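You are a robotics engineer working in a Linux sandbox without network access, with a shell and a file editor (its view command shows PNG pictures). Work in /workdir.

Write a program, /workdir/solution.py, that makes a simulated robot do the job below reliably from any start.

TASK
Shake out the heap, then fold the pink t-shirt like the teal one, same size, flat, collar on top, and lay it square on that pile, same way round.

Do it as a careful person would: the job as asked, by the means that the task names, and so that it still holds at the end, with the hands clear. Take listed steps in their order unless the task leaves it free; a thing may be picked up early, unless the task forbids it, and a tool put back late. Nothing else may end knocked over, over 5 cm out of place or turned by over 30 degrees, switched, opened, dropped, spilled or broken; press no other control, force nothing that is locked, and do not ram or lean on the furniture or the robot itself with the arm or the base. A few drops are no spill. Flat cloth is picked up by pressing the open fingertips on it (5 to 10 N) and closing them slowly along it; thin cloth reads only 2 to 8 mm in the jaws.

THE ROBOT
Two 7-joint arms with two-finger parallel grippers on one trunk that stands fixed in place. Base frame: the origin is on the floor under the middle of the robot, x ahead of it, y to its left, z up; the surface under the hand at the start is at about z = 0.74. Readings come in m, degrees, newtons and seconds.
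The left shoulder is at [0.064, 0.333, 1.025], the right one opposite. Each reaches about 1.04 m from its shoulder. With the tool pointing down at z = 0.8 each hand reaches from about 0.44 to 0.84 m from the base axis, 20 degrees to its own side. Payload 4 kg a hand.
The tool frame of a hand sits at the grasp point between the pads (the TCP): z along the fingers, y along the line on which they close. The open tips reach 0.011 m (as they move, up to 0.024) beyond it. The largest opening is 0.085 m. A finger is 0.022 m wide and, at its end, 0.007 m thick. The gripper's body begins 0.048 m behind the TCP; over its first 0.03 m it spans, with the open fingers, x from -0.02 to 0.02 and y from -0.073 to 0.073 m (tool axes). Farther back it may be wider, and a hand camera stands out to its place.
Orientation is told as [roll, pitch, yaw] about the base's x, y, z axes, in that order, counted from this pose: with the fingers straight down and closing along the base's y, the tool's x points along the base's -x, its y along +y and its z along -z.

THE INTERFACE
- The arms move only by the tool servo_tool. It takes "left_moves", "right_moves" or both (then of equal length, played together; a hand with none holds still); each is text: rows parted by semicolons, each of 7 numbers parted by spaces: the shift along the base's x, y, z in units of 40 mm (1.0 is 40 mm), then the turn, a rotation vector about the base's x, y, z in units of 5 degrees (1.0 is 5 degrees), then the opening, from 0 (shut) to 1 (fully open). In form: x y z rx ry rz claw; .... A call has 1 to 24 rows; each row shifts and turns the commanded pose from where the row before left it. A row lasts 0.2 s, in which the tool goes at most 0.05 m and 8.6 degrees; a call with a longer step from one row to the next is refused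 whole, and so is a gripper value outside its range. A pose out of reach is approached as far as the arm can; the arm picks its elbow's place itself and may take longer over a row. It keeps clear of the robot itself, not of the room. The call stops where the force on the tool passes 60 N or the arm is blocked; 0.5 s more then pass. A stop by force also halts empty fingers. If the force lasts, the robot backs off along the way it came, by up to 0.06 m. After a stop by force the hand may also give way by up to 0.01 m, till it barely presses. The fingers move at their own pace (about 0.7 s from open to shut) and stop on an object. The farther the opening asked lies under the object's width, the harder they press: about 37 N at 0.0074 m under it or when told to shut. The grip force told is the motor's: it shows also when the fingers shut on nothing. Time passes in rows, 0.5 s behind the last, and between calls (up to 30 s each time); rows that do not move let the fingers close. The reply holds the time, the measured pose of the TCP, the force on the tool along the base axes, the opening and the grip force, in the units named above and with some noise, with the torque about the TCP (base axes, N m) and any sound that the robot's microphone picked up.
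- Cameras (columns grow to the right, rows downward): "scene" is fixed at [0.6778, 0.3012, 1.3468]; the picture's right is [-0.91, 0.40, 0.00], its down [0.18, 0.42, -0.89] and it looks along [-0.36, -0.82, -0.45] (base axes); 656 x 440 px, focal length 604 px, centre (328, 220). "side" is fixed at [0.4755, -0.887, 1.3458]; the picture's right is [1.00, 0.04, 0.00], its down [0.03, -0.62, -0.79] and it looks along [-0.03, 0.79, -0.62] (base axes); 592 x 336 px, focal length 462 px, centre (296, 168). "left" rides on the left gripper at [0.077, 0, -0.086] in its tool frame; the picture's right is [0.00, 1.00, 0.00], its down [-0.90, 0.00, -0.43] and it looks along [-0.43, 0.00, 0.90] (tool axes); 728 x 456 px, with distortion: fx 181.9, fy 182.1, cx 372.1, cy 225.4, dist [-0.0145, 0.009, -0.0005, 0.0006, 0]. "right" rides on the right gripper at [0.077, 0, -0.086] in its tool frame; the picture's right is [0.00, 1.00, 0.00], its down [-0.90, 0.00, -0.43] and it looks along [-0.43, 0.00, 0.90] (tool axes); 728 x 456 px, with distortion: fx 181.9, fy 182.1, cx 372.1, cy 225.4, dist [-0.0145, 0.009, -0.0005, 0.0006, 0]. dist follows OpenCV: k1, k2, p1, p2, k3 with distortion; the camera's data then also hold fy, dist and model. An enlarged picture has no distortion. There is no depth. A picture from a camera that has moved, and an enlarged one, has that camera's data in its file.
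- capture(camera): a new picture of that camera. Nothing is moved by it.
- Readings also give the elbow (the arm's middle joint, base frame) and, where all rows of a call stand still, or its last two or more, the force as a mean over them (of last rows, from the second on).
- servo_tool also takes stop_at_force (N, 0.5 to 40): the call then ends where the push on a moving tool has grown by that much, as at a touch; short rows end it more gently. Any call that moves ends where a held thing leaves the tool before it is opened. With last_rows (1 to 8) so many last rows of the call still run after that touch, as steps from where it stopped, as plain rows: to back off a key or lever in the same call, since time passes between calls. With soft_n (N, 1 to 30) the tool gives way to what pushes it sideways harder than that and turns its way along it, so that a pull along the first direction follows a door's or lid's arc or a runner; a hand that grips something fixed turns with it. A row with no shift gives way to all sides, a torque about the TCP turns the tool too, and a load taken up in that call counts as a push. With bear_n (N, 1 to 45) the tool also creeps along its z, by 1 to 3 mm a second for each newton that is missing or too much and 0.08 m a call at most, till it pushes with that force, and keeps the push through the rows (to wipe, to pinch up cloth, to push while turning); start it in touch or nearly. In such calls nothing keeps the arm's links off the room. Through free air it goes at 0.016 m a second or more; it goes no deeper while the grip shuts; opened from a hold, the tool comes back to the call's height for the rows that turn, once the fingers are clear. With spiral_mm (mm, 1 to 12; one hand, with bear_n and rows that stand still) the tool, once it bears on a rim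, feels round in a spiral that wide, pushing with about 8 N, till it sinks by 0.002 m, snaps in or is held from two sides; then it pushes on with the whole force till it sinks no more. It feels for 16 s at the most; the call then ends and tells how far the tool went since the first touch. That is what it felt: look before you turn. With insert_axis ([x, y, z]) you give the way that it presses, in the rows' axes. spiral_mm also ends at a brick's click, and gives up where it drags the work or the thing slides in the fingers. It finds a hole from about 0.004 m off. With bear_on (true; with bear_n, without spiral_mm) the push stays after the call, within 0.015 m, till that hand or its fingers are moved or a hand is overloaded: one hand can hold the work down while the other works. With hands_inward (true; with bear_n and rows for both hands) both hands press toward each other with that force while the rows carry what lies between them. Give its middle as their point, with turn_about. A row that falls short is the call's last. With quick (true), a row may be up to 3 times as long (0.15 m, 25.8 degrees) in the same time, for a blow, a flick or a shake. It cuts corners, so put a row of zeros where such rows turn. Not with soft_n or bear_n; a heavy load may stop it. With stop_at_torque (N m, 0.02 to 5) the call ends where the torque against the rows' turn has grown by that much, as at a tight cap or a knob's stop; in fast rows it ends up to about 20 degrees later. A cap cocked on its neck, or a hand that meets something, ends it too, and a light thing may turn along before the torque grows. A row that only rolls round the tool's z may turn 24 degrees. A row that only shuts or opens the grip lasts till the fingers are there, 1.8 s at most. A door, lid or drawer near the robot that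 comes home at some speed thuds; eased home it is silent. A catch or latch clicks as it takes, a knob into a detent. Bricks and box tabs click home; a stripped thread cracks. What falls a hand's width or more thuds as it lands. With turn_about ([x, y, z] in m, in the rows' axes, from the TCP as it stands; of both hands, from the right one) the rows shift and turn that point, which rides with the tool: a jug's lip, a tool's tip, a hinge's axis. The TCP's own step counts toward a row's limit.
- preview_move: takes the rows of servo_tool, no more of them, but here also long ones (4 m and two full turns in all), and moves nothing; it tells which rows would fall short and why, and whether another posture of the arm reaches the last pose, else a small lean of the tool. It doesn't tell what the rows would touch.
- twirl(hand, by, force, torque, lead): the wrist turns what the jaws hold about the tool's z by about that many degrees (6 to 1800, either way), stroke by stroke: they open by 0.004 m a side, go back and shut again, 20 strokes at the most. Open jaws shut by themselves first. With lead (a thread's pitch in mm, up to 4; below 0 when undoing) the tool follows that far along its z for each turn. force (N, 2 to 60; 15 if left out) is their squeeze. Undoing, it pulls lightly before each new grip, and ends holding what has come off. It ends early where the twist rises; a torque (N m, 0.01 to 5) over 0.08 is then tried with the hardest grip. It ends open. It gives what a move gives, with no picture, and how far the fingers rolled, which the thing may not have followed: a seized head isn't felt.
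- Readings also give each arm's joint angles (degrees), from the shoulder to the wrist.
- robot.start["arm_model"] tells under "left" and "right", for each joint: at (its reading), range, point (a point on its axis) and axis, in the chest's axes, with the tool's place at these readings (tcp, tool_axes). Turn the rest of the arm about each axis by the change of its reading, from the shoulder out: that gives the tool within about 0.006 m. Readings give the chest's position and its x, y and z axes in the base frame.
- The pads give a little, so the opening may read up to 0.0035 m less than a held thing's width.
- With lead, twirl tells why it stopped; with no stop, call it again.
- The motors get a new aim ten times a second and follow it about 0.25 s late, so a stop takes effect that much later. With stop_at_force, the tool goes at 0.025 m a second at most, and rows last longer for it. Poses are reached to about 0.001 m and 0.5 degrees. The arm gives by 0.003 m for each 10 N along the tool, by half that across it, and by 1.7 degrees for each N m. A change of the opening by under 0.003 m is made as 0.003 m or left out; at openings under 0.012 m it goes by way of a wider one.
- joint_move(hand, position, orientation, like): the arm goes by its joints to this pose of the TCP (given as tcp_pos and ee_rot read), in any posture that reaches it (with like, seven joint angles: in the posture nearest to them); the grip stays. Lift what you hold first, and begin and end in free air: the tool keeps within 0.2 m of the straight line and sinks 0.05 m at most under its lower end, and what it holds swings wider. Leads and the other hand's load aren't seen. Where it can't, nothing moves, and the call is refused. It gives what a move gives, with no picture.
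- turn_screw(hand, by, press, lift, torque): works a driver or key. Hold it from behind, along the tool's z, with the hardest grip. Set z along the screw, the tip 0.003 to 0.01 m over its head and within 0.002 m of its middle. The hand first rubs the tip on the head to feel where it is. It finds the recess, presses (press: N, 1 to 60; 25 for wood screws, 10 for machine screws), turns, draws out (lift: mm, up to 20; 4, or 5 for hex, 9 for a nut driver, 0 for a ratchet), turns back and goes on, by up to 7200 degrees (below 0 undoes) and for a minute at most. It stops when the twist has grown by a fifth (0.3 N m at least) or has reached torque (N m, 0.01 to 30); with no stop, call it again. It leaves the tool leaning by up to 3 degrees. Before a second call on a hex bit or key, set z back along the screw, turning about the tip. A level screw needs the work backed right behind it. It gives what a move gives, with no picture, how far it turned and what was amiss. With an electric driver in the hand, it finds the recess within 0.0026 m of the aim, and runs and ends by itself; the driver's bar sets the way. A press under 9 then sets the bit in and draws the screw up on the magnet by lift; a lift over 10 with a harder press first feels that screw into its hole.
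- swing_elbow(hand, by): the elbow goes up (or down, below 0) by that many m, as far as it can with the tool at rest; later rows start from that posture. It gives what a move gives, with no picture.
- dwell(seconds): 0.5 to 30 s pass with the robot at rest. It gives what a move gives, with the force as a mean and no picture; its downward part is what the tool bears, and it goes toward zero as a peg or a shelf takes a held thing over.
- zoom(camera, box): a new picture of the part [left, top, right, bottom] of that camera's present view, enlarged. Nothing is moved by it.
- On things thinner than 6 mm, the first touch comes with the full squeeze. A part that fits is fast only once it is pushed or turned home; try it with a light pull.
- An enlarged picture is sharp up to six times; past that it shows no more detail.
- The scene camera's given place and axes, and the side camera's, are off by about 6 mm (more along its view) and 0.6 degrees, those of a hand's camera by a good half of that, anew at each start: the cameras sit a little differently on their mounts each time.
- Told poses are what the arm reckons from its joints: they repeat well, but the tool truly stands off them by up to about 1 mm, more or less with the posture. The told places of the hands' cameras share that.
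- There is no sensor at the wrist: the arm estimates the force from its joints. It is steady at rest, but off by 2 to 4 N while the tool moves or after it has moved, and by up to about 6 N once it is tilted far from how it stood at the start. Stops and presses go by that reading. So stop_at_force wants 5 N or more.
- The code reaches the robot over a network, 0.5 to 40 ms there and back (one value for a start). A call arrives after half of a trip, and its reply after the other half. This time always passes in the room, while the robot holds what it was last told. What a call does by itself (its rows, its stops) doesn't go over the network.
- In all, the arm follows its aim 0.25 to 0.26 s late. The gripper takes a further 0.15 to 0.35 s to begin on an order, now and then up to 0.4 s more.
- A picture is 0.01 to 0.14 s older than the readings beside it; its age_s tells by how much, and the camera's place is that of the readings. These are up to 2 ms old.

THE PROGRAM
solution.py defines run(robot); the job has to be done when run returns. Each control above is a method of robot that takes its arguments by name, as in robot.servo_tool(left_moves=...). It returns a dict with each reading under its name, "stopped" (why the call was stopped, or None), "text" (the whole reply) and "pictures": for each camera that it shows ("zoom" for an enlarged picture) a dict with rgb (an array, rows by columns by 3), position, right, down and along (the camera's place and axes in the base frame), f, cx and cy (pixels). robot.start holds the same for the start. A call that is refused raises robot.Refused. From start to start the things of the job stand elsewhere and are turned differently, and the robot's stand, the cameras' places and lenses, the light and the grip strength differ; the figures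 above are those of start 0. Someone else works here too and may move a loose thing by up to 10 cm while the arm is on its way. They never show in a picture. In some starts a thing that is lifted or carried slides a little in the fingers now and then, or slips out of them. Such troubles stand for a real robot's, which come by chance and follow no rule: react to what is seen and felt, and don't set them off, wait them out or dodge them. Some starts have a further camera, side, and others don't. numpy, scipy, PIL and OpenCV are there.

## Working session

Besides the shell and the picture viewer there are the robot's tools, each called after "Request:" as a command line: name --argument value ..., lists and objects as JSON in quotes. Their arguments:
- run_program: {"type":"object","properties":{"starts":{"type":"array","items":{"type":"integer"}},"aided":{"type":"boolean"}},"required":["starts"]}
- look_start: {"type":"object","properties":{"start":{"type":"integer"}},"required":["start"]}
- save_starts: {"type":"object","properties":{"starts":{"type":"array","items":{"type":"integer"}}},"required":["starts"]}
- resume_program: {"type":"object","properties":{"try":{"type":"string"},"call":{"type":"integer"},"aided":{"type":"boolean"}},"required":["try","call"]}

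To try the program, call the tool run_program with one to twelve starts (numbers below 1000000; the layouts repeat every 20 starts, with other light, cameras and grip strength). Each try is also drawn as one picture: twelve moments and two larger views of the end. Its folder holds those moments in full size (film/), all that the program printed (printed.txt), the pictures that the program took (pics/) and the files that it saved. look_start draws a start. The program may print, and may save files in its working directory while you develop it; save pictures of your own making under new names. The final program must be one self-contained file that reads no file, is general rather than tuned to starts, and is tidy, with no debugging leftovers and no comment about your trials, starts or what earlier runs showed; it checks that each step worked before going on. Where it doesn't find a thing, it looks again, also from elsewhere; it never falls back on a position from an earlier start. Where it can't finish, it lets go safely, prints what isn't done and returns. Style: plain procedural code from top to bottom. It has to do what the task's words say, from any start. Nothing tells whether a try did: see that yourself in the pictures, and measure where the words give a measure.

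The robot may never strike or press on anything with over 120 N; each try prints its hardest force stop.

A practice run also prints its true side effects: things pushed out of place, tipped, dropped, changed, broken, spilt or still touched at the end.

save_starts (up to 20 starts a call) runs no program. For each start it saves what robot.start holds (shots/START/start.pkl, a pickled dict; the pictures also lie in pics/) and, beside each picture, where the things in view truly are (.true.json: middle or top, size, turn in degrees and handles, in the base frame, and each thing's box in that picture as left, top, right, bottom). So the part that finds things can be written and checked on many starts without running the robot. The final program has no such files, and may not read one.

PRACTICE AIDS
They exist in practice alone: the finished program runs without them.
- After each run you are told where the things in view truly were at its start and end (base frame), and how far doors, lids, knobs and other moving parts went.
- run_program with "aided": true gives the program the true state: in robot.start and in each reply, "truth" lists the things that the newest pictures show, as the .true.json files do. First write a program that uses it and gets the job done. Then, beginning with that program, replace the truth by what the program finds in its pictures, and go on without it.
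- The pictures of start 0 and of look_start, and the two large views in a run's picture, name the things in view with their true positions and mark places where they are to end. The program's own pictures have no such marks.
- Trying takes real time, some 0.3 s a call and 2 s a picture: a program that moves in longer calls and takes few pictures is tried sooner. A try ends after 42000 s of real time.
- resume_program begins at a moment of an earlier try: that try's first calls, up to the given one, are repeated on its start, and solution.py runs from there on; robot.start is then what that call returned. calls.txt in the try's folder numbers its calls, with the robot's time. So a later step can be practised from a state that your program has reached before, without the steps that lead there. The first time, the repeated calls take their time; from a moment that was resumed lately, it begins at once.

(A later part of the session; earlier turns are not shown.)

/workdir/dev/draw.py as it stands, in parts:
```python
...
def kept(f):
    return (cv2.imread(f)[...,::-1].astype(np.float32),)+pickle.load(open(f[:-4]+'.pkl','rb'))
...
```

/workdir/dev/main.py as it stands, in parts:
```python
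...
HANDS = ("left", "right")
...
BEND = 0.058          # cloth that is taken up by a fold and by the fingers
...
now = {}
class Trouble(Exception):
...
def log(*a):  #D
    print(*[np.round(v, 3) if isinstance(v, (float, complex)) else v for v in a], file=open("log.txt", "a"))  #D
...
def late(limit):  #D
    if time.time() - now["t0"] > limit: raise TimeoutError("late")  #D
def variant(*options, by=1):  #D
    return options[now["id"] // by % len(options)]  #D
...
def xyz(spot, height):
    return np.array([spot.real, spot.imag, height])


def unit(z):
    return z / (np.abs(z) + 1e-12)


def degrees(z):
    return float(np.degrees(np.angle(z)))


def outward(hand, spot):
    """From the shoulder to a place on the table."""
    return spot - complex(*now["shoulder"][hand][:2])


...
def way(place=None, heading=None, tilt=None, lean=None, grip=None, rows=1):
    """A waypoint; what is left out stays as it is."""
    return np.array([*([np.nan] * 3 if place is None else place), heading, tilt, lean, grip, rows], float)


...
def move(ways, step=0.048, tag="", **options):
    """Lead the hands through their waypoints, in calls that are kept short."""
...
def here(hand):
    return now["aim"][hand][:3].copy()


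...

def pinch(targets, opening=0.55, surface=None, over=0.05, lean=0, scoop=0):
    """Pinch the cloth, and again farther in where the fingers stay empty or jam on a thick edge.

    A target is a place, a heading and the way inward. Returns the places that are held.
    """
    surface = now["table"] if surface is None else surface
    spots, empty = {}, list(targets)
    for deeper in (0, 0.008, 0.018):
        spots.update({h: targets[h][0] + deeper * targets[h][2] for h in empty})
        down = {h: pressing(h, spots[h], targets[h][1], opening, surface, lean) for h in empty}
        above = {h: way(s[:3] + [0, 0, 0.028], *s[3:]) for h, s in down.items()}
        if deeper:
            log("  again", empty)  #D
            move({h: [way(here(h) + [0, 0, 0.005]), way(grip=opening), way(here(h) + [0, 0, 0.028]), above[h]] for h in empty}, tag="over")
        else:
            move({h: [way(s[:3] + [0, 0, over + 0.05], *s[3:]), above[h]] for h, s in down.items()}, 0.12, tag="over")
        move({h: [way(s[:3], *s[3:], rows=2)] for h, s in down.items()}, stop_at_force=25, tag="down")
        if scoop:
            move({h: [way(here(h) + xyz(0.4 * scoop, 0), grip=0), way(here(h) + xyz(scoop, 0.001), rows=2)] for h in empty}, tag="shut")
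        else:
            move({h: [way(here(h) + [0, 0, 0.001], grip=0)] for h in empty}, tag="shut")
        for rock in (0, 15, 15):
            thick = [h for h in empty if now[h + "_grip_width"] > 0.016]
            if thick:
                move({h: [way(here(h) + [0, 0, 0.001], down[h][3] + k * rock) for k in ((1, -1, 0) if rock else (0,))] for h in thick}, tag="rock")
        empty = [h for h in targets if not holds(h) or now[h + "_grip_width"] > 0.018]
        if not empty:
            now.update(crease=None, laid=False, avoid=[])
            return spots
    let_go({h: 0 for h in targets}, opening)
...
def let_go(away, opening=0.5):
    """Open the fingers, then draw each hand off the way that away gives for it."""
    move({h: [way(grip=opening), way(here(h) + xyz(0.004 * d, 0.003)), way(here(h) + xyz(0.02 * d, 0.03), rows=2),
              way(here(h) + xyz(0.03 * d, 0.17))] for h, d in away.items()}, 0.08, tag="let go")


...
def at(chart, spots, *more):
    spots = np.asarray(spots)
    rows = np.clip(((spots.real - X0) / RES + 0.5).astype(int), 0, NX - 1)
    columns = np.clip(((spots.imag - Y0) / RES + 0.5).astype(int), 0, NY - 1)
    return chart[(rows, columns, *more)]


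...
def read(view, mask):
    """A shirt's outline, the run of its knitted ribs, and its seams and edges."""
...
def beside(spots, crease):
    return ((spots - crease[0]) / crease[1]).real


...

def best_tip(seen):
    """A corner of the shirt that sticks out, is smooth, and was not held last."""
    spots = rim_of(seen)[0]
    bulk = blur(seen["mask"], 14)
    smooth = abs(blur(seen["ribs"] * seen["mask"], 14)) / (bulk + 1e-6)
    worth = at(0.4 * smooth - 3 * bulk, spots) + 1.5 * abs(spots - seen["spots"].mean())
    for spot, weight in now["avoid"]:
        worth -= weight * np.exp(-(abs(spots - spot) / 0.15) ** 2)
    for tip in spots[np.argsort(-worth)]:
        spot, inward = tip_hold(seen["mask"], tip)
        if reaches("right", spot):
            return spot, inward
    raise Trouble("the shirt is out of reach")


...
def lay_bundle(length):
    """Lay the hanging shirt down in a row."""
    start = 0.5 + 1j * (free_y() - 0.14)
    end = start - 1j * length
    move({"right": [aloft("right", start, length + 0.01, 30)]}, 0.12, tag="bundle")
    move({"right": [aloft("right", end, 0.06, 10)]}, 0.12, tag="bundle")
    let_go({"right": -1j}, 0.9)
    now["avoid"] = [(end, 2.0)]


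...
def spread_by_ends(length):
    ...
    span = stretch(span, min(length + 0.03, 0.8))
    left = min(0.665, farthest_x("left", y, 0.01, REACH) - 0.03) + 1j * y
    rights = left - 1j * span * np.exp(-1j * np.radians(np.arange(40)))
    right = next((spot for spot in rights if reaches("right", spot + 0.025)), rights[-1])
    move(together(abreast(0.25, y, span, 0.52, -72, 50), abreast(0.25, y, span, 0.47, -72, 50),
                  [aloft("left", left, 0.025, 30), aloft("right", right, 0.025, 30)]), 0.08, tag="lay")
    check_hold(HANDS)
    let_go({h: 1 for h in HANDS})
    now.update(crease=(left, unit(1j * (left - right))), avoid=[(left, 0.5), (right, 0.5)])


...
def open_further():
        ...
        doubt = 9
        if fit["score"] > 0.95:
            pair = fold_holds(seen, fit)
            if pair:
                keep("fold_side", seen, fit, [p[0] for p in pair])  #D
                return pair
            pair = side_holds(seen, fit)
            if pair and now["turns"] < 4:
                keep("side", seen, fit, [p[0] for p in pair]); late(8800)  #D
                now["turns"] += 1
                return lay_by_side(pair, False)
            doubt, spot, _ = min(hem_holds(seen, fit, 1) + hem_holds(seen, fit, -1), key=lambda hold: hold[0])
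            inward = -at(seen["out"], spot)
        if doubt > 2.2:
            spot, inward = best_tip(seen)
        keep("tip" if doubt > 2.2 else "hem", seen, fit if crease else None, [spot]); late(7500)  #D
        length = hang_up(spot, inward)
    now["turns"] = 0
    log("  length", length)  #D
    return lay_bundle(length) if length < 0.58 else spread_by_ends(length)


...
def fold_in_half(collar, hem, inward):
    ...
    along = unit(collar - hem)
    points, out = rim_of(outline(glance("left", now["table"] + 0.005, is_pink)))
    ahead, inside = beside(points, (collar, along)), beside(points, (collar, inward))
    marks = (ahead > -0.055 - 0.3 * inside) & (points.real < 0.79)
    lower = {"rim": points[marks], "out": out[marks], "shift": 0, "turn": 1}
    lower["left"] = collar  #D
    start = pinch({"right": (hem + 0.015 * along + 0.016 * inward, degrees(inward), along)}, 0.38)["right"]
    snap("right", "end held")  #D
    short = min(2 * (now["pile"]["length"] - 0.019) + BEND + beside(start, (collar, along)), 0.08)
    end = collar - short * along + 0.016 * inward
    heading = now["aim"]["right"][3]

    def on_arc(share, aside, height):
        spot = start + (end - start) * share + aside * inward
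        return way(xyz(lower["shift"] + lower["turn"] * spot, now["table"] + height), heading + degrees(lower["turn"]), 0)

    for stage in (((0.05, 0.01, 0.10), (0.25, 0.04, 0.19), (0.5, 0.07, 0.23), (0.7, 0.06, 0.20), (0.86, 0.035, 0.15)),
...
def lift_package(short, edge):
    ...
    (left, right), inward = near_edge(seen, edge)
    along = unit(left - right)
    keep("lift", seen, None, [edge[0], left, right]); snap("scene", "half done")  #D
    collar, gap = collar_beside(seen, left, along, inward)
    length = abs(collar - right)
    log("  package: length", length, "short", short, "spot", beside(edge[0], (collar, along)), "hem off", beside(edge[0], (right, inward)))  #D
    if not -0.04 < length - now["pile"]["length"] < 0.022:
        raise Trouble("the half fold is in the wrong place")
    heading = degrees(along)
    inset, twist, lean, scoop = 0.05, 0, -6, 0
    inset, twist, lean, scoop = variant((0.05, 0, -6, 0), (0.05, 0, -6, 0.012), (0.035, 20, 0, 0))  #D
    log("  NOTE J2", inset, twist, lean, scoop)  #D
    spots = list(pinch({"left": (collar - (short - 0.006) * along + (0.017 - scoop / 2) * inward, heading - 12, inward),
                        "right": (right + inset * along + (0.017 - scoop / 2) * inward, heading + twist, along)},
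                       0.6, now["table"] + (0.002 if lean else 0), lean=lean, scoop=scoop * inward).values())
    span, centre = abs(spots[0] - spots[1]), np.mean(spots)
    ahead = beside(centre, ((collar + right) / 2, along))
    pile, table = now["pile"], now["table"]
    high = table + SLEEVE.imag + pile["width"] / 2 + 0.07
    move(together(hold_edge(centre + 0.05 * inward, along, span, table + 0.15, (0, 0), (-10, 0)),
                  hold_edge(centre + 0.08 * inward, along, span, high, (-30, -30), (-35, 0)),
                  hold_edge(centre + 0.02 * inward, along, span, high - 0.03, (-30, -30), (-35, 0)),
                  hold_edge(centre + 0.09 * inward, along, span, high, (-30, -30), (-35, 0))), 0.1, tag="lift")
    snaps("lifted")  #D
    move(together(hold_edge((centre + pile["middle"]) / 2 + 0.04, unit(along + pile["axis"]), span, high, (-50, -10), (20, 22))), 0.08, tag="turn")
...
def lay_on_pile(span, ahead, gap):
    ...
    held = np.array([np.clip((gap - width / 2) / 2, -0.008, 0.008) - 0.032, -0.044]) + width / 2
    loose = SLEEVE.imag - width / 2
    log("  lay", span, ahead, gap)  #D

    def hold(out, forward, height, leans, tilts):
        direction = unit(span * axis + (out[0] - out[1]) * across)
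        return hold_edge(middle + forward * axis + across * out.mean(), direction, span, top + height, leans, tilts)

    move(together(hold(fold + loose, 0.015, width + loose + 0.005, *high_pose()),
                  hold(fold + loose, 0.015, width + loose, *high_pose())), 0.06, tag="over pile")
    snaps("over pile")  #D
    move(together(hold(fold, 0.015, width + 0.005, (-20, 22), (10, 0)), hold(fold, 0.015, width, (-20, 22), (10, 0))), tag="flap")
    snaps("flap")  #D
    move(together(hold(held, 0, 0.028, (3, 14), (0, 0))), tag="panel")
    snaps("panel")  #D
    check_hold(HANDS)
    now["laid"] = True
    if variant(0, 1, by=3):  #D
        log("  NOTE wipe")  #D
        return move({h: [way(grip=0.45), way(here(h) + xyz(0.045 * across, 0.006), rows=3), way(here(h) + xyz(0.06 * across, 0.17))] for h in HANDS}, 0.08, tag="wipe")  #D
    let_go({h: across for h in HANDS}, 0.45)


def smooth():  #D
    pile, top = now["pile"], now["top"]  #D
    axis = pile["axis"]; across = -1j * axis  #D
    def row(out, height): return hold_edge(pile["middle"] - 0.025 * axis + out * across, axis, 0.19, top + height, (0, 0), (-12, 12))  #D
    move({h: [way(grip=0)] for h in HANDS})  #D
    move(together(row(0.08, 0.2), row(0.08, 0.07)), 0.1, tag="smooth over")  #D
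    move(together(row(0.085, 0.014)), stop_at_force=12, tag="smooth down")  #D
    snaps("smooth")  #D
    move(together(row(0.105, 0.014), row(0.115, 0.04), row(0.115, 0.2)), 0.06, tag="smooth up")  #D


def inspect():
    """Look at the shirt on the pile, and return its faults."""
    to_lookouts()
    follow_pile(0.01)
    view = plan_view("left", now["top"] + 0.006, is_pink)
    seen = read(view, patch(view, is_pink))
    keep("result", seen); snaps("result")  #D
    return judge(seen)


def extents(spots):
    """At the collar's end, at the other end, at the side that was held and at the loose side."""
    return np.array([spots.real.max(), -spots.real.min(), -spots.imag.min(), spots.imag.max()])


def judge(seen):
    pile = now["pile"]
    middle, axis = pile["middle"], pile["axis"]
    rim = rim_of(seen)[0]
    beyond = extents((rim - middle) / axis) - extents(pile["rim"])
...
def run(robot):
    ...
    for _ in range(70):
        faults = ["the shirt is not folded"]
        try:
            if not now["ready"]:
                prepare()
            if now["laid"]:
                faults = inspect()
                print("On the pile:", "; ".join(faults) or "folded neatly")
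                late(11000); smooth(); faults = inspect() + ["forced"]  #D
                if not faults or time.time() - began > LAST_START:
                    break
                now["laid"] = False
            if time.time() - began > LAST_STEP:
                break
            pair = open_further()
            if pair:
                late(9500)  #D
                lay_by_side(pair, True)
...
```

```bash
cd /workdir; cat dev/t9.py | head -30; python3 - <<'EOF'
s=open('dev/main.py').read()
def rep(a,b,n=1):
    global s
    assert s.count(a)==n,(s.count(a),a)
    s=s.replace(a,b)
def cut(a,b):
    global s
    i=s.index(a); j=s.index(b,i); s=s[:i]+s[j:]
# tips
rep('''def best_tip(seen):
    """A corner of the shirt that sticks out, is smooth, and was not held last."""''','''def best_tip(seen, crease):
    """A corner of the shirt that sticks out, is smooth, and lies far from where it was held last."""''')
rep('''    worth = at(0.4 * smooth - 3 * bulk, spots) + 1.5 * abs(spots - seen["spots"].mean())
    for spot, weight in now["avoid"]:
        worth -= weight * np.exp(-(abs(spots - spot) / 0.15) ** 2)
''','''    worth = at(0.4 * smooth - 3 * bulk, spots)
    worth += 4 * beside(spots, crease) if crease else 1.5 * abs(spots - seen["spots"].mean())
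    for spot in now["avoid"]:
        worth -= 2 * np.exp(-(abs(spots - spot) / 0.15) ** 2)
''')
rep('now["avoid"] = [(end, 2.0)]','now["avoid"] = [end]')
rep('now.update(crease=(left, unit(1j * (left - right))), avoid=[(left, 0.5), (right, 0.5)])','now["crease"] = left, unit(1j * (left - right))')
rep('spot, inward = best_tip(seen)','spot, inward = best_tip(seen, crease)')
# pinch
rep('over=0.05, lean=0, scoop=0):','over=0.05, lean=0):')
rep('''        if scoop:
            move({h: [way(here(h) + xyz(0.4 * scoop, 0), grip=0), way(here(h) + xyz(scoop, 0.001), rows=2)] for h in empty}, tag="shut")
        else:
            move({h: [way(here(h) + [0, 0, 0.001], grip=0)] for h in empty}, tag="shut")
''','''        move({h: [way(here(h) + [0, 0, 0.001], grip=0)] for h in empty}, tag="shut")
''')
cut('    inset, twist, lean, scoop = 0.05, 0, -6, 0\n','    span, centre = abs(spots[0] - spots[1]), np.mean(spots)\n    ahead')
rep('''    heading = degrees(along)
    span, centre''','''    spots = list(pinch({"left": (collar - (short - 0.006) * along + 0.017 * inward, degrees(along) - 12, inward),
                        "right": (right + 0.033 * along + 0.017 * inward, degrees(along), along)},
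                       0.6, now["table"] + 0.002, lean=-6).values())
    span, centre''')
rep('short = min(2 * (now["pile"]["length"] - 0.019) + BEND + beside(start, (collar, along)), 0.08)','short = np.clip(2 * (now["pile"]["length"] - 0.019) + BEND + beside(start, (collar, along)), 0.05, 0.08)')
s=s.replace('hold(fold + loose, 0.015,','hold(fold + loose, 0.006,').replace('hold(fold, 0.015,','hold(fold, 0.006,')
cut('    if variant(0, 1, by=3):  #D','def inspect():')
rep('def inspect():','''    let_go({h: across for h in HANDS}, 0.45)
    smooth_side()


def stroke(starts, direction):
    """Press the shut fingertips lightly on the laid shirt and draw them a little way along it.

    A start is a place, a heading and a tilt.
    """
    def passing(ahead, height, grip=0):
        return {h: way(xyz(spot + ahead * direction, now["top"] + height), heading, tilt, 0, grip) for h, (spot, heading, tilt) in starts.items()}

    move({h: [passing(-0.005, 0.2)[h], passing(-0.005, 0.06)[h]] for h in starts}, 0.1, tag="smooth over")
    move({h: [passing(0, 0.014)[h]] for h in starts}, stop_at_force=12, tag="smooth down")
    if now["stopped"]: log("  NOTE smoothing stopped")  #D
    low = max(here(h)[2] for h in starts) - now["top"]
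    move({h: [passing(*point)[h] for point in ((0.02, low), (0.03, low + 0.026), (0.03, 0.2))] for h in starts}, 0.06, tag="smooth up")


def smooth_side():
    """Stroke the top layer toward the side that was held."""
    middle, axis = now["pile"]["middle"], now["pile"]["axis"]
    stroke({"left": (middle + axis * (0.07 - 0.085j), degrees(axis), -12),
            "right": (middle + axis * (-0.12 - 0.085j), degrees(axis), 12)}, -1j * axis)


def smooth_corner():
    """Stroke the top layer toward the corner where the last two folds cross."""
    spot = now["pile"]["middle"] + now["pile"]["axis"] * (-0.115 + 0.075j)
    stroke({"left": (spot, degrees(outward("left", spot)), 0)}, now["pile"]["axis"] * unit(-1 + 0.25j))


def inspect():''')
rep('''                late(11000); smooth(); faults = inspect() + ["forced"]  #D
''','''                late(11500); smooth_corner(); inspect(); late(11500); smooth_side(); inspect(); late(0)  #D
''')
rep('late(7500)','late(8000)'); rep('late(8800)','late(9000)')
open('dev/main.py','w').write(s)
EOF
sed -n '/^def lay_on_pile/,/^def fold_and_lay/p' dev/main.py | tail -75
```

```text
import sys,glob,pickle,time; sys.path.insert(0,'/workdir/dev')
import numpy as np, cv2, util, draw, t1
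import main as M
draw.setup(); ims=[]
M.log=lambda *a:None
for run in sys.argv[1:]:
    t1.pile_of(run); prev=''
    for f in sorted(glob.glob(run+'/v*.png')):
        v,fit,spots,tr,cr=draw.kept(f)
        if fit and 'fold' in fit and fit['score']>0.95:
            seen=M.read(v,M.patch(v,M.is_pink)); o=M.open_side(fit)
            print(f[5:-4].ljust(30),prev.ljust(6),round(fit['score'],2),'axis',round(M.degrees(fit['axis'])),'open:',np.round([h[0] for h in M.shoulder_holds(seen,fit,o)],1),np.round([h[0] for h in M.hem_holds(seen,fit,o)],1),'crease:',np.round([h[0] for h in M.shoulder_holds(seen,fit,-o)],1),np.round([h[0] for h in M.hem_holds(seen,fit,-o)],1))
        prev=f.split('_')[-1][:-4]
    snaps("panel")  #D
    check_hold(HANDS)
    now["laid"] = True
    let_go({h: across for h in HANDS}, 0.45)
    smooth_side()


def stroke(starts, direction):
    """Press the shut fingertips lightly on the laid shirt and draw them a little way along it.

    A start is a place, a heading and a tilt.
    """
    def passing(ahead, height, grip=0):
        return {h: way(xyz(spot + ahead * direction, now["top"] + height), heading, tilt, 0, grip) for h, (spot, heading, tilt) in starts.items()}

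    move({h: [passing(-0.005, 0.2)[h], passing(-0.005, 0.06)[h]] for h in starts}, 0.1, tag="smooth over")
    move({h: [passing(0, 0.014)[h]] for h in starts}, stop_at_force=12, tag="smooth down")
    if now["stopped"]: log("  NOTE smoothing stopped")  #D
    low = max(here(h)[2] for h in starts) - now["top"]
    move({h: [passing(*point)[h] for point in ((0.02, low), (0.03, low + 0.026), (0.03, 0.2))] for h in starts}, 0.06, tag="smooth up")


def smooth_side():
    """Stroke the top layer toward the side that was held."""
    middle, axis = now["pile"]["middle"], now["pile"]["axis"]
    stroke({"left": (middle + axis * (0.07 - 0.085j), degrees(axis), -12),
            "right": (middle + axis * (-0.12 - 0.085j), degrees(axis), 12)}, -1j * axis)


def smooth_corner():
    """Stroke the top layer toward the corner where the last two folds cross."""
    spot = now["pile"]["middle"] + now["pile"]["axis"] * (-0.115 + 0.075j)
    stroke({"left": (spot, degrees(outward("left", spot)), 0)}, now["pile"]["axis"] * unit(-1 + 0.25j))


def inspect():
    """Look at the shirt on the pile, and return its faults."""
    to_lookouts()
    follow_pile(0.01)
    view = plan_view("left", now["top"] + 0.006, is_pink)
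    seen = read(view, patch(view, is_pink))
    keep("result", seen); snaps("result")  #D
    return judge(seen)


def extents(spots):
    """At the collar's end, at the other end, at the side that was held and at the loose side."""
    return np.array([spots.real.max(), -spots.real.min(), -spots.imag.min(), spots.imag.max()])


def judge(seen):
    pile = now["pile"]
    middle, axis = pile["middle"], pile["axis"]
    rim = rim_of(seen)[0]
    beyond = extents((rim - middle) / axis) - extents(pile["rim"])
    _, shift, turn = match(seen, middle + axis * pile["rim"], axis * pile["out"], 0.04)
    middle, axis = shift + turn * middle, turn * axis
    model = np.c_[pile["rim"].real, pile["rim"].imag].astype(np.float32)
    out = np.array([-cv2.pointPolygonTest(model, (p.real, p.imag), True) for p in ((rim - middle) / axis).tolist()])
    share, origin, collar_axis = find_collar(seen, middle + axis * (pile["length"] / 2 - COLLAR.real), axis)
    aside = ((origin + collar_axis * NAPE - middle) / axis).imag
    front = neckline(seen, origin, collar_axis)
    chest = (seen["depth"] > 0.02) & (((GRID - origin) / collar_axis).real < NAPE.real - 0.11)
    creased = (seen["dark"][chest] > 0.025).mean() if chest.any() else 1
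    faults = {"it is not square on the pile": abs(beyond).max() > 0.019,
              "it is too wide or narrow": abs(beyond[2:].sum()) > 0.022,
              "it is too long or short": abs(beyond[:2].sum()) > 0.022,
              "a part sticks out or is missing": out.max() > 0.02 or out.min() < -0.035,
              "the collar is not on top in the middle": share < 0.4 or front < 0.7 or abs(aside) > 0.024,
              "it is creased": creased > 0.012}
    log("  result", beyond, "out", out.max(), out.min(), "turn", degrees(turn), "collar", share, aside, front, "creased", creased, [f for f in faults if faults[f]], truth("teal"))  #D
    return [fault for fault, found in faults.items() if found]


def fold_and_lay():
```

```bash
cd /workdir; (FORCE=1 LIM=110 timeout 500 python3 dev/mock.py 14 heap > /tmp/m14.txt 2>&1 &) ; FORCE=1 LIM=205 timeout 560 python3 dev/mock.py 17 flatR | tail -4; tail -n 3 /tmp/m14.txt; grep -c "kept.*tip" /tmp/mock/heap_start14/log.txt; grep -A2 -E "^\[(smooth)" /tmp/mock/flatR_start17/log.txt | grep -v "^--" | cut -c1-150 | head -40; grep -E "TROUBLE|SHORT|Error|result" /tmp/mock/flatR_start17/log.txt /tmp/mock/heap_start14/log.txt | cut -c1-200
```

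```text
TimeoutError: late

Not done: the shirt is not folded
T 232.85154179496894 real 224.31929802894592

Not done: the shirt is not folded
T 112.4881000412176 real 133.2590160369873
3
[smooth over 4r] real 0 sim 170.4 (+1.3)  
     l:[ 0.648 -0.038  0.859] F[0. 0. 0.] w0.0 g20 q[22, 66, -32, 35, 24, 82, -42] [ 3. -2. -5.] 
     r:[ 0.453 -0.046  0.859] F[0. 0. 0.] w0.0 g20 q[16, 36, -37, 104, 44, 45, -75] [ 2. 12.  0.]
[smooth down 1r] real 0 sim 171.1 (+0.7)  
     l:[ 0.648 -0.045  0.813] F[0. 0. 0.] w0.0 g20 q[24, 70, -30, 35, 27, 79, -44] [ 3. -1. -2.] 
     r:[ 0.454 -0.051  0.812] F[0. 0. 0.] w0.0 g20 q[18, 40, -32, 107, 49, 38, -80] [ 2. 12.  0.]
[smooth up 5r] real 0 sim 172.6 (+1.5)  
     l:[ 0.646 -0.071  0.998] F[0. 0. 0.] w0.0 g20 q[22, 55, -34, 34, 22, 82, -46] [  5.   5. -13.] 
     r:[ 0.455 -0.082  0.999] F[0. 0. 0.] w0.0 g20 q[3, 24, -48, 95, 30, 62, -58] [ 2. 12.  0.]
[smooth over 5r] real 2 sim 179.6 (+1.6)  
     l:[0.462 0.108 0.859] F[0. 0. 0.] w0.0 g20 q[4, 39, -38, 99, 29, 53, -25] [-30.   0.   0.]
[smooth down 1r] real 0 sim 180.3 (+0.7)  
     l:[0.458 0.109 0.813] F[0. 0. 0.] w0.0 g20 q[6, 42, -35, 102, 33, 46, -28] [-30.   0.   0.]
[smooth up 5r] real 0 sim 181.8 (+1.5)  
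     l:[0.428 0.115 0.999] F[0. 0. 0.] w0.0 g20 q[-1, 25, -46, 92, 19, 71, -18] [-30.   0.   0.]
[lookout] real 0 sim 183.8 (+2.0)  
[smooth over 9r] real 2 sim 187.3 (+2.8)  
     l:[ 0.648 -0.038  0.859] F[0. 0. 0.] w0.0 g20 q[22, 66, -32, 35, 25, 82, -42] [ 3. -2. -5.] 
     r:[ 0.453 -0.046  0.859] F[0. 0. 0.] w0.0 g20 q[18, 35, -33, 104, 40, 43, -72] [ 2. 12.  0.]
[smooth down 1r] real 0 sim 188.0 (+0.7)  
     l:[ 0.648 -0.045  0.813] F[0. 0. 0.] w0.0 g20 q[24, 70, -30, 35, 27, 79, -44] [ 3. -1. -2.] 
     r:[ 0.454 -0.051  0.812] F[0. 0. 0.] w0.0 g20 q[21, 39, -28, 107, 46, 36, -78] [ 2. 12.  0.]
[smooth up 5r] real 0 sim 189.5 (+1.5)  
     l:[ 0.646 -0.071  0.998] F[0. 0. 0.] w0.0 g20 q[22, 55, -35, 34, 23, 82, -46] [  5.   5. -13.] 
     r:[ 0.455 -0.082  0.999] F[0. 0. 0.] w0.0 g20 q[6, 23, -43, 95, 27, 61, -55] [ 2. 12.  0.]
/tmp/mock/flatR_start17/log.txt:  kept 14_result area 0.089 {}
/tmp/mock/flatR_start17/log.txt:   pic 084_scene.png result {}
/tmp/mock/flatR_start17/log.txt:   pic 085_right.png result {}
/tmp/mock/flatR_start17/log.txt:   pic 086_left.png result {}
/tmp/mock/flatR_start17/log.txt:  result [-0.005 -0.004  0.02   0.001] out 0.018 -0.059 turn -0.382 collar 0.414 0.023 0.7 creased 0.01 ['it is not square on the pile', 'a part sticks out or is missin
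/tmp/mock/flatR_start17/log.txt:  kept 15_result area 0.089 {}
/tmp/mock/flatR_start17/log.txt:   pic 093_scene.png result {}
/tmp/mock/flatR_start17/log.txt:   pic 094_right.png result {}
/tmp/mock/flatR_start17/log.txt:   pic 095_left.png result {}
/tmp/mock/flatR_start17/log.txt:  result [-0.005 -0.004  0.02   0.001] out 0.018 -0.059 turn -0.382 collar 0.414 0.023 0.7 creased 0.01 ['it is not square on the pile', 'a part sticks out or is missin
/tmp/mock/flatR_start17/log.txt:  kept 16_result area 0.089 {}
/tmp/mock/flatR_start17/log.txt:   pic 102_scene.png result {}
/tmp/mock/flatR_start17/log.txt:   pic 103_right.png result {}
/tmp/mock/flatR_start17/log.txt:   pic 104_left.png result {}
/tmp/mock/flatR_start17/log.txt:  result [-0.005 -0.004  0.02   0.001] out 0.018 -0.059 turn -0.382 collar 0.414 0.023 0.7 creased 0.01 ['it is not square on the pile', 'a part sticks out or is missin
/tmp/mock/flatR_start17/log.txt:    if r.t>LIM: raise TimeoutError('late')
/tmp/mock/flatR_start17/log.txt:TimeoutError: late
/tmp/mock/heap_start14/log.txt:    if r.t>LIM: raise TimeoutError('late')
/tmp/mock/heap_start14/log.txt:TimeoutError: late
```

```bash
cd /workdir; cp dev/main.py dev/main_r7.py; cp dev/main.py solution.py
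```

```text
(no output)
```

Request:
run_program --starts '[60,61,62,63,64,65,66,67,68,69,70,71]' --aided true

```text
start 60: the program ran to its end; ended at 433 s after 290 calls; force stops 0; side effects: none; picture: runs/024_start60/film.png
truly, at the start (base frame, m): pink t-shirt middle [0.567, -0.441, 0.783], its own corners (two of the hem, then the upper outer ends) [[0.682, -0.456, 0.742], [0.623, -0.431, 0.741], [0.58, -0.311, 0.751], [0.625, -0.389, 0.741]], the middle of its top edge [0.498, -0.409, 0.763], 13% lying open; folded teal t-shirt middle [0.568, -0.032, 0.769], turned -89.0 degrees; folded grey t-shirt middle [0.585, -0.027, 0.749], turned -92.0 degrees
truly, at the end (base frame, m): pink t-shirt middle [0.521, -0.016, 0.793], its own corners (two of the hem, then the upper outer ends) [[0.62, 0.006, 0.788], [0.667, -0.035, 0.783], [0.596, 0.047, 0.803], [0.559, -0.052, 0.78]], the middle of its top edge [0.716, -0.026, 0.781], 28% lying open; folded teal t-shirt middle [0.571, -0.025, 0.769], turned -92.0 degrees
Looking again, because stopped in row 8 (right hand): the held thing left the tool; the commanded pose is now the measured one
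Looking again, because the collar does not lie in the middle
On the pile: it is not square on the pile; it is too long or short; a part sticks out or is missing
ne 1259, in run
    late(11500); smooth_corner(); inspect(); late(11500); smooth_side(); inspect(); late(0)  #D
                                                                                    ~~~~^^^
  File "solution.py", line 51, in late
    if time.time() - now["t0"] > limit: raise TimeoutError("late")  #D
                                        ^^^^^^^^^^^^^^^^^^^^^^^^^^
TimeoutError: late

Not done: it is not square on the pile; it is too long or short; a part sticks out or is missing

start 61: the program ran to its end; ended at 478 s after 314 calls; force stops 0; side effects: none; picture: runs/024_start61/film.png
truly, at the start (base frame, m): pink t-shirt middle [0.562, -0.433, 0.781], its own corners (two of the hem, then the upper outer ends) [[0.426, -0.475, 0.742], [0.552, -0.418, 0.741], [0.535, -0.545, 0.743], [0.46, -0.408, 0.741]], the middle of its top edge [0.682, -0.361, 0.749], 13% lying open; folded teal t-shirt middle [0.497, -0.029, 0.769], turned -98.0 degrees; folded grey t-shirt middle [0.513, -0.03, 0.749], turned -101.0 degrees
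truly, at the end (base frame, m): pink t-shirt middle [0.484, -0.036, 0.791], its own corners (two of the hem, then the upper outer ends) [[0.602, -0.036, 0.789], [0.605, -0.165, 0.781], [0.576, -0.003, 0.799], [0.529, -0.106, 0.78]], the middle of its top edge [0.677, -0.052, 0.788], 30% lying open; folded teal t-shirt middle [0.497, -0.029, 0.769], turned -98.0 degrees; folded grey t-shirt middle [0.513, -0.03, 0.749], turned -101.0 degrees
Looking again, because the collar does not lie in the middle
On the pile: it is not square on the pile; it is too long or short; a part sticks out or is missing; it is creased
ne 1259, in run
    late(11500); smooth_corner(); inspect(); late(11500); smooth_side(); inspect(); late(0)  #D
                                                                                    ~~~~^^^
  File "solution.py", line 51, in late
    if time.time() - now["t0"] > limit: raise TimeoutError("late")  #D
                                        ^^^^^^^^^^^^^^^^^^^^^^^^^^
TimeoutError: late

Not done: it is not square on the pile; it is too long or short; a part sticks out or is missing; it is creased

start 62: the program ran to its end; ended at 379 s after 220 calls; force stops 0; side effects: none; picture: runs/024_start62/film.png
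truly, at the start (base frame, m): pink t-shirt middle [0.562, -0.433, 0.781], its own corners (two of the hem, then the upper outer ends) [[0.425, -0.474, 0.742], [0.552, -0.418, 0.741], [0.535, -0.545, 0.743], [0.46, -0.408, 0.741]], the middle of its top edge [0.682, -0.362, 0.749], 13% lying open; folded teal t-shirt middle [0.552, -0.091, 0.769], turned -67.0 degrees; folded grey t-shirt middle [0.562, -0.088, 0.749], turned -70.0 degrees
truly, at the end (base frame, m): pink t-shirt middle [0.508, -0.633, 0.746], its own corners (two of the hem, then the upper outer ends) [[0.396, -0.403, 0.742], [0.357, -0.863, 0.741], [0.671, -0.984, 0.751], [0.673, -0.347, 0.741]], the middle of its top edge [0.602, -0.627, 0.742], 65% lying open; folded teal t-shirt middle [0.552, -0.091, 0.769], turned -67.0 degrees
Looking again, because the low end did not come down on the table
 open_further
    keep("tip" if doubt > 2.2 else "hem", seen, fit if crease else None, [spot]); late(8000)  #D
                                                                                  ~~~~^^^^^^
  File "solution.py", line 51, in late
    if time.time() - now["t0"] > limit: raise TimeoutError("late")  #D
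                                        ^^^^^^^^^^^^^^^^^^^^^^^^^^
TimeoutError: late

Not done: the shirt is not folded

start 63: the program ran to its end; ended at 336 s after 226 calls; force stops 0; side effects: none; picture: runs/024_start63/film.png
truly, at the start (base frame, m): pink t-shirt middle [0.547, -0.435, 0.783], its own corners (two of the hem, then the upper outer ends) [[0.511, -0.545, 0.742], [0.547, -0.492, 0.741], [0.673, -0.472, 0.751], [0.587, -0.501, 0.741]], the middle of its top edge [0.593, -0.373, 0.763], 13% lying open; folded teal t-shirt middle [0.526, -0.01, 0.769], turned -104.0 degrees; folded grey t-shirt middle [0.541, -0.004, 0.749], turned -107.0 degrees
truly, at the end (base frame, m): pink t-shirt middle [0.497, 0.004, 0.795], its own corners (two of the hem, then the upper outer ends) [[0.564, -0.072, 0.781], [0.606, -0.07, 0.788], [0.594, 0.057, 0.802], [0.532, -0.047, 0.783]], the middle of its top edge [0.673, -0.047, 0.783], 26% lying open; folded teal t-shirt middle [0.526, -0.01, 0.769], turned -104.0 degrees; folded grey t-shirt middle [0.541, -0.004, 0.749], turned -107.0 degrees
On the pile: folded neatly
ne 1259, in run
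    late(11500); smooth_corner(); inspect(); late(11500); smooth_side(); inspect(); late(0)  #D
                                                                                    ~~~~^^^
  File "solution.py", line 51, in late
    if time.time() - now["t0"] > limit: raise TimeoutError("late")  #D
                                        ^^^^^^^^^^^^^^^^^^^^^^^^^^
TimeoutError: late

Done.

start 64: the program ran to its end; ended at 301 s after 208 calls; force stops 0; side effects: none; picture: runs/024_start64/film.png
truly, at the start (base frame, m): pink t-shirt middle [0.563, -0.432, 0.781], its own corners (two of the hem, then the upper outer ends) [[0.469, -0.539, 0.742], [0.547, -0.424, 0.741], [0.6, -0.541, 0.743], [0.464, -0.464, 0.741]], the middle of its top edge [0.628, -0.307, 0.749], 13% lying open; folded teal t-shirt middle [0.497, -0.068, 0.769], turned -70.0 degrees; folded grey t-shirt middle [0.508, -0.062, 0.749], turned -73.0 degrees
truly, at the end (base frame, m): pink t-shirt middle [0.479, -0.074, 0.793], its own corners (two of the hem, then the upper outer ends) [[0.609, -0.026, 0.783], [0.679, -0.117, 0.794], [0.514, 0.021, 0.808], [0.507, -0.117, 0.78]], the middle of its top edge [0.647, -0.007, 0.783], 27% lying open; folded teal t-shirt middle [0.497, -0.066, 0.769], turned -71.0 degrees; folded grey t-shirt middle [0.508, -0.062, 0.749], turned -73.0 degrees
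On the pile: it is not square on the pile
ne 1259, in run
    late(11500); smooth_corner(); inspect(); late(11500); smooth_side(); inspect(); late(0)  #D
                                                                                    ~~~~^^^
  File "solution.py", line 51, in late
    if time.time() - now["t0"] > limit: raise TimeoutError("late")  #D
                                        ^^^^^^^^^^^^^^^^^^^^^^^^^^
TimeoutError: late

Not done: it is not square on the pile

start 65: the program ran to its end; ended at 406 s after 277 calls; force stops 0; side effects: none; picture: runs/024_start65/film.png
truly, at the start (base frame, m): pink t-shirt middle [0.55, -0.438, 0.783], its own corners (two of the hem, then the upper outer ends) [[0.55, -0.554, 0.742], [0.568, -0.492, 0.741], [0.681, -0.434, 0.751], [0.609, -0.489, 0.741]], the middle of its top edge [0.573, -0.365, 0.763], 13% lying open; folded teal t-shirt middle [0.526, -0.003, 0.769], turned -83.0 degrees; folded grey t-shirt middle [0.54, 0.01, 0.749], turned -86.0 degrees
truly, at the end (base frame, m): pink t-shirt middle [0.505, -0.018, 0.791], its own corners (two of the hem, then the upper outer ends) [[0.636, 0.016, 0.789], [0.67, -0.102, 0.781], [0.566, 0.053, 0.794], [0.547, -0.066, 0.78]], the middle of its top edge [0.684, 0.006, 0.781], 29% lying open; folded teal t-shirt middle [0.526, -0.003, 0.769], turned -83.0 degrees; folded grey t-shirt middle [0.54, 0.01, 0.749], turned -86.0 degrees
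On the pile: it is not square on the pile; it is too wide or narrow; a part sticks out or is missing
ne 1259, in run
    late(11500); smooth_corner(); inspect(); late(11500); smooth_side(); inspect(); late(0)  #D
                                                                                    ~~~~^^^
  File "solution.py", line 51, in late
    if time.time() - now["t0"] > limit: raise TimeoutError("late")  #D
                                        ^^^^^^^^^^^^^^^^^^^^^^^^^^
TimeoutError: late

Not done: it is not square on the pile; it is too wide or narrow; a part sticks out or is missing

start 66: the program ran to its end; ended at 320 s after 221 calls; force stops 0; side effects: none; picture: runs/024_start66/film.png
truly, at the start (base frame, m): pink t-shirt middle [0.557, -0.432, 0.781], its own corners (two of the hem, then the upper outer ends) [[0.524, -0.293, 0.742], [0.572, -0.423, 0.741], [0.446, -0.398, 0.743], [0.588, -0.332, 0.741]], the middle of its top edge [0.62, -0.556, 0.749], 13% lying open; folded teal t-shirt middle [0.488, 0.023, 0.769], turned -92.0 degrees; folded grey t-shirt middle [0.505, 0.024, 0.749], turned -94.0 degrees
truly, at the end (base frame, m): pink t-shirt middle [0.458, 0.015, 0.79], its own corners (two of the hem, then the upper outer ends) [[0.578, 0.033, 0.782], [0.626, -0.084, 0.781], [0.529, 0.086, 0.805], [0.487, -0.045, 0.78]], the middle of its top edge [0.643, 0.023, 0.781], 29% lying open; folded teal t-shirt middle [0.488, 0.023, 0.769], turned -92.0 degrees; folded grey t-shirt middle [0.505, 0.024, 0.749], turned -94.0 degrees
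On the pile: it is not square on the pile; a part sticks out or is missing
ne 1259, in run
    late(11500); smooth_corner(); inspect(); late(11500); smooth_side(); inspect(); late(0)  #D
                                                                                    ~~~~^^^
  File "solution.py", line 51, in late
    if time.time() - now["t0"] > limit: raise TimeoutError("late")  #D
                                        ^^^^^^^^^^^^^^^^^^^^^^^^^^
TimeoutError: late

Not done: it is not square on the pile; a part sticks out or is missing

start 67: the program ran to its end; ended at 370 s after 251 calls; force stops 0; side effects: none; picture: runs/024_start67/film.png
truly, at the start (base frame, m): pink t-shirt middle [0.568, -0.419, 0.783], its own corners (two of the hem, then the upper outer ends) [[0.535, -0.308, 0.742], [0.535, -0.372, 0.741], [0.443, -0.46, 0.751], [0.497, -0.387, 0.741]], the middle of its top edge [0.566, -0.496, 0.763], 13% lying open; folded teal t-shirt middle [0.425, -0.076, 0.769], turned -94.0 degrees; folded grey t-shirt middle [0.442, -0.078, 0.749], turned -96.0 degrees
truly, at the end (base frame, m): pink t-shirt middle [0.336, -0.038, 0.793], its own corners (two of the hem, then the upper outer ends) [[0.523, -0.077, 0.794], [0.551, -0.16, 0.787], [0.396, 0.036, 0.799], [0.233, -0.088, 0.757]], the middle of its top edge [0.323, 0.029, 0.781], 28% lying open; folded teal t-shirt middle [0.425, -0.076, 0.769], turned -94.0 degrees; folded grey t-shirt middle [0.442, -0.078, 0.749], turned -96.0 degrees
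On the pile: it is not square on the pile; it is too wide or narrow; a part sticks out or is missing; the collar is not on top in the middle; it is creased
ne 1259, in run
    late(11500); smooth_corner(); inspect(); late(11500); smooth_side(); inspect(); late(0)  #D
                                                                                    ~~~~^^^
  File "solution.py", line 51, in late
    if time.time() - now["t0"] > limit: raise TimeoutError("late")  #D
                                        ^^^^^^^^^^^^^^^^^^^^^^^^^^
TimeoutError: late

Not done: it is not square on the pile; it is too wide or narrow; a part sticks out or is missing; the collar is not on top in the middle; it is creased

start 68: the program ran to its end; ended at 377 s after 259 calls; force stops 0; side effects: none; picture: runs/024_start68/film.png
truly, at the start (base frame, m): pink t-shirt middle [0.574, -0.429, 0.783], its own corners (two of the hem, then the upper outer ends) [[0.643, -0.337, 0.742], [0.592, -0.376, 0.741], [0.466, -0.354, 0.751], [0.557, -0.354, 0.741]], the middle of its top edge [0.511, -0.474, 0.763], 13% lying open; folded teal t-shirt middle [0.485, -0.057, 0.769], turned -84.0 degrees; folded grey t-shirt middle [0.5, -0.045, 0.749], turned -87.0 degrees
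truly, at the end (base frame, m): pink t-shirt middle [0.476, -0.058, 0.795], its own corners (two of the hem, then the upper outer ends) [[0.594, -0.055, 0.784], [0.617, -0.097, 0.782], [0.532, 0.027, 0.803], [0.522, -0.089, 0.78]], the middle of its top edge [0.646, -0.029, 0.781], 26% lying open; folded teal t-shirt middle [0.485, -0.057, 0.769], turned -84.0 degrees; folded grey t-shirt middle [0.5, -0.045, 0.749], turned -87.0 degrees
On the pile: a part sticks out or is missing
ne 1259, in run
    late(11500); smooth_corner(); inspect(); late(11500); smooth_side(); inspect(); late(0)  #D
                                                                                    ~~~~^^^
  File "solution.py", line 51, in late
    if time.time() - now["t0"] > limit: raise TimeoutError("late")  #D
                                        ^^^^^^^^^^^^^^^^^^^^^^^^^^
TimeoutError: late

Not done: a part sticks out or is missing

start 69: the program ran to its end; ended at 336 s after 232 calls; force stops 0; side effects: none; picture: runs/024_start69/film.png
truly, at the start (base frame, m): pink t-shirt middle [0.557, -0.443, 0.783], its own corners (two of the hem, then the upper outer ends) [[0.625, -0.537, 0.742], [0.603, -0.476, 0.741], [0.66, -0.362, 0.751], [0.634, -0.449, 0.741]], the middle of its top edge [0.532, -0.37, 0.763], 13% lying open; folded teal t-shirt middle [0.55, -0.046, 0.769], turned -103.0 degrees; folded grey t-shirt middle [0.565, -0.041, 0.749], turned -106.0 degrees
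truly, at the end (base frame, m): pink t-shirt middle [0.554, -0.048, 0.792], its own corners (two of the hem, then the upper outer ends) [[0.578, -0.108, 0.781], [0.647, -0.196, 0.783], [0.648, -0.031, 0.794], [0.637, -0.1, 0.78]], the middle of its top edge [0.734, -0.102, 0.768], 30% lying open; folded teal t-shirt middle [0.55, -0.046, 0.769], turned -103.0 degrees
truly, parts that move: light switch rocker turns from -7 (shut) to 7 (open) degrees: 7 at the start, 7 to 7 on the way, 7 at the end
On the pile: it is not square on the pile; it is too wide or narrow; a part sticks out or is missing
ne 1259, in run
    late(11500); smooth_corner(); inspect(); late(11500); smooth_side(); inspect(); late(0)  #D
                                                                                    ~~~~^^^
  File "solution.py", line 51, in late
    if time.time() - now["t0"] > limit: raise TimeoutError("late")  #D
                                        ^^^^^^^^^^^^^^^^^^^^^^^^^^
TimeoutError: late

Not done: it is not square on the pile; it is too wide or narrow; a part sticks out or is missing

start 70: the program ran to its end; ended at 346 s after 230 calls; force stops 0; side effects: none; picture: runs/024_start70/film.png
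truly, at the start (base frame, m): pink t-shirt middle [0.559, -0.433, 0.781], its own corners (two of the hem, then the upper outer ends) [[0.429, -0.375, 0.742], [0.562, -0.416, 0.741], [0.466, -0.501, 0.743], [0.499, -0.348, 0.741]], the middle of its top edge [0.697, -0.458, 0.749], 13% lying open; folded teal t-shirt middle [0.539, -0.01, 0.769], turned -78.0 degrees; folded grey t-shirt middle [0.551, 0.003, 0.749], turned -80.0 degrees
truly, at the end (base frame, m): pink t-shirt middle [0.519, -0.008, 0.791], its own corners (two of the hem, then the upper outer ends) [[0.633, 0.02, 0.784], [0.695, -0.075, 0.781], [0.572, 0.077, 0.801], [0.562, -0.048, 0.78]], the middle of its top edge [0.699, 0.036, 0.781], 28% lying open; folded teal t-shirt middle [0.539, -0.01, 0.769], turned -78.0 degrees
truly, parts that move: light switch rocker turns from -7 (shut) to 7 (open) degrees: 7 at the start, 7 to 7 on the way, 7 at the end
On the pile: it is too wide or narrow
ne 1259, in run
    late(11500); smooth_corner(); inspect(); late(11500); smooth_side(); inspect(); late(0)  #D
                                                                                    ~~~~^^^
  File "solution.py", line 51, in late
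    if time.time() - now["t0"] > limit: raise TimeoutError("late")  #D
                                        ^^^^^^^^^^^^^^^^^^^^^^^^^^
TimeoutError: late

Not done: it is too wide or narrow

start 71: the program ran to its end; ended at 284 s after 203 calls; force stops 0; side effects: none; picture: runs/024_start71/film.png
truly, at the start (base frame, m): pink t-shirt middle [0.566, -0.442, 0.783], its own corners (two of the hem, then the upper outer ends) [[0.678, -0.472, 0.742], [0.622, -0.439, 0.741], [0.595, -0.314, 0.751], [0.629, -0.398, 0.741]], the middle of its top edge [0.501, -0.401, 0.763], 13% lying open; folded teal t-shirt middle [0.485, -0.059, 0.769], turned -78.0 degrees; folded grey t-shirt middle [0.498, -0.047, 0.749], turned -80.0 degrees
truly, at the end (base frame, m): pink t-shirt middle [0.466, -0.082, 0.791], its own corners (two of the hem, then the upper outer ends) [[0.48, -0.045, 0.785], [0.618, -0.102, 0.781], [0.553, 0.001, 0.793], [0.501, -0.133, 0.78]], the middle of its top edge [0.643, -0.029, 0.781], 29% lying open; folded teal t-shirt middle [0.485, -0.059, 0.769], turned -78.0 degrees; folded grey t-shirt middle [0.497, -0.047, 0.749], turned -80.0 degrees
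On the pile: it is too long or short; a part sticks out or is missing
ne 1259, in run
    late(11500); smooth_corner(); inspect(); late(11500); smooth_side(); inspect(); late(0)  #D
                                                                                    ~~~~^^^
  File "solution.py", line 51, in late
    if time.time() - now["t0"] > limit: raise TimeoutError("late")  #D
                                        ^^^^^^^^^^^^^^^^^^^^^^^^^^
TimeoutError: late

Not done: it is too long or short; a part sticks out or is missing
```

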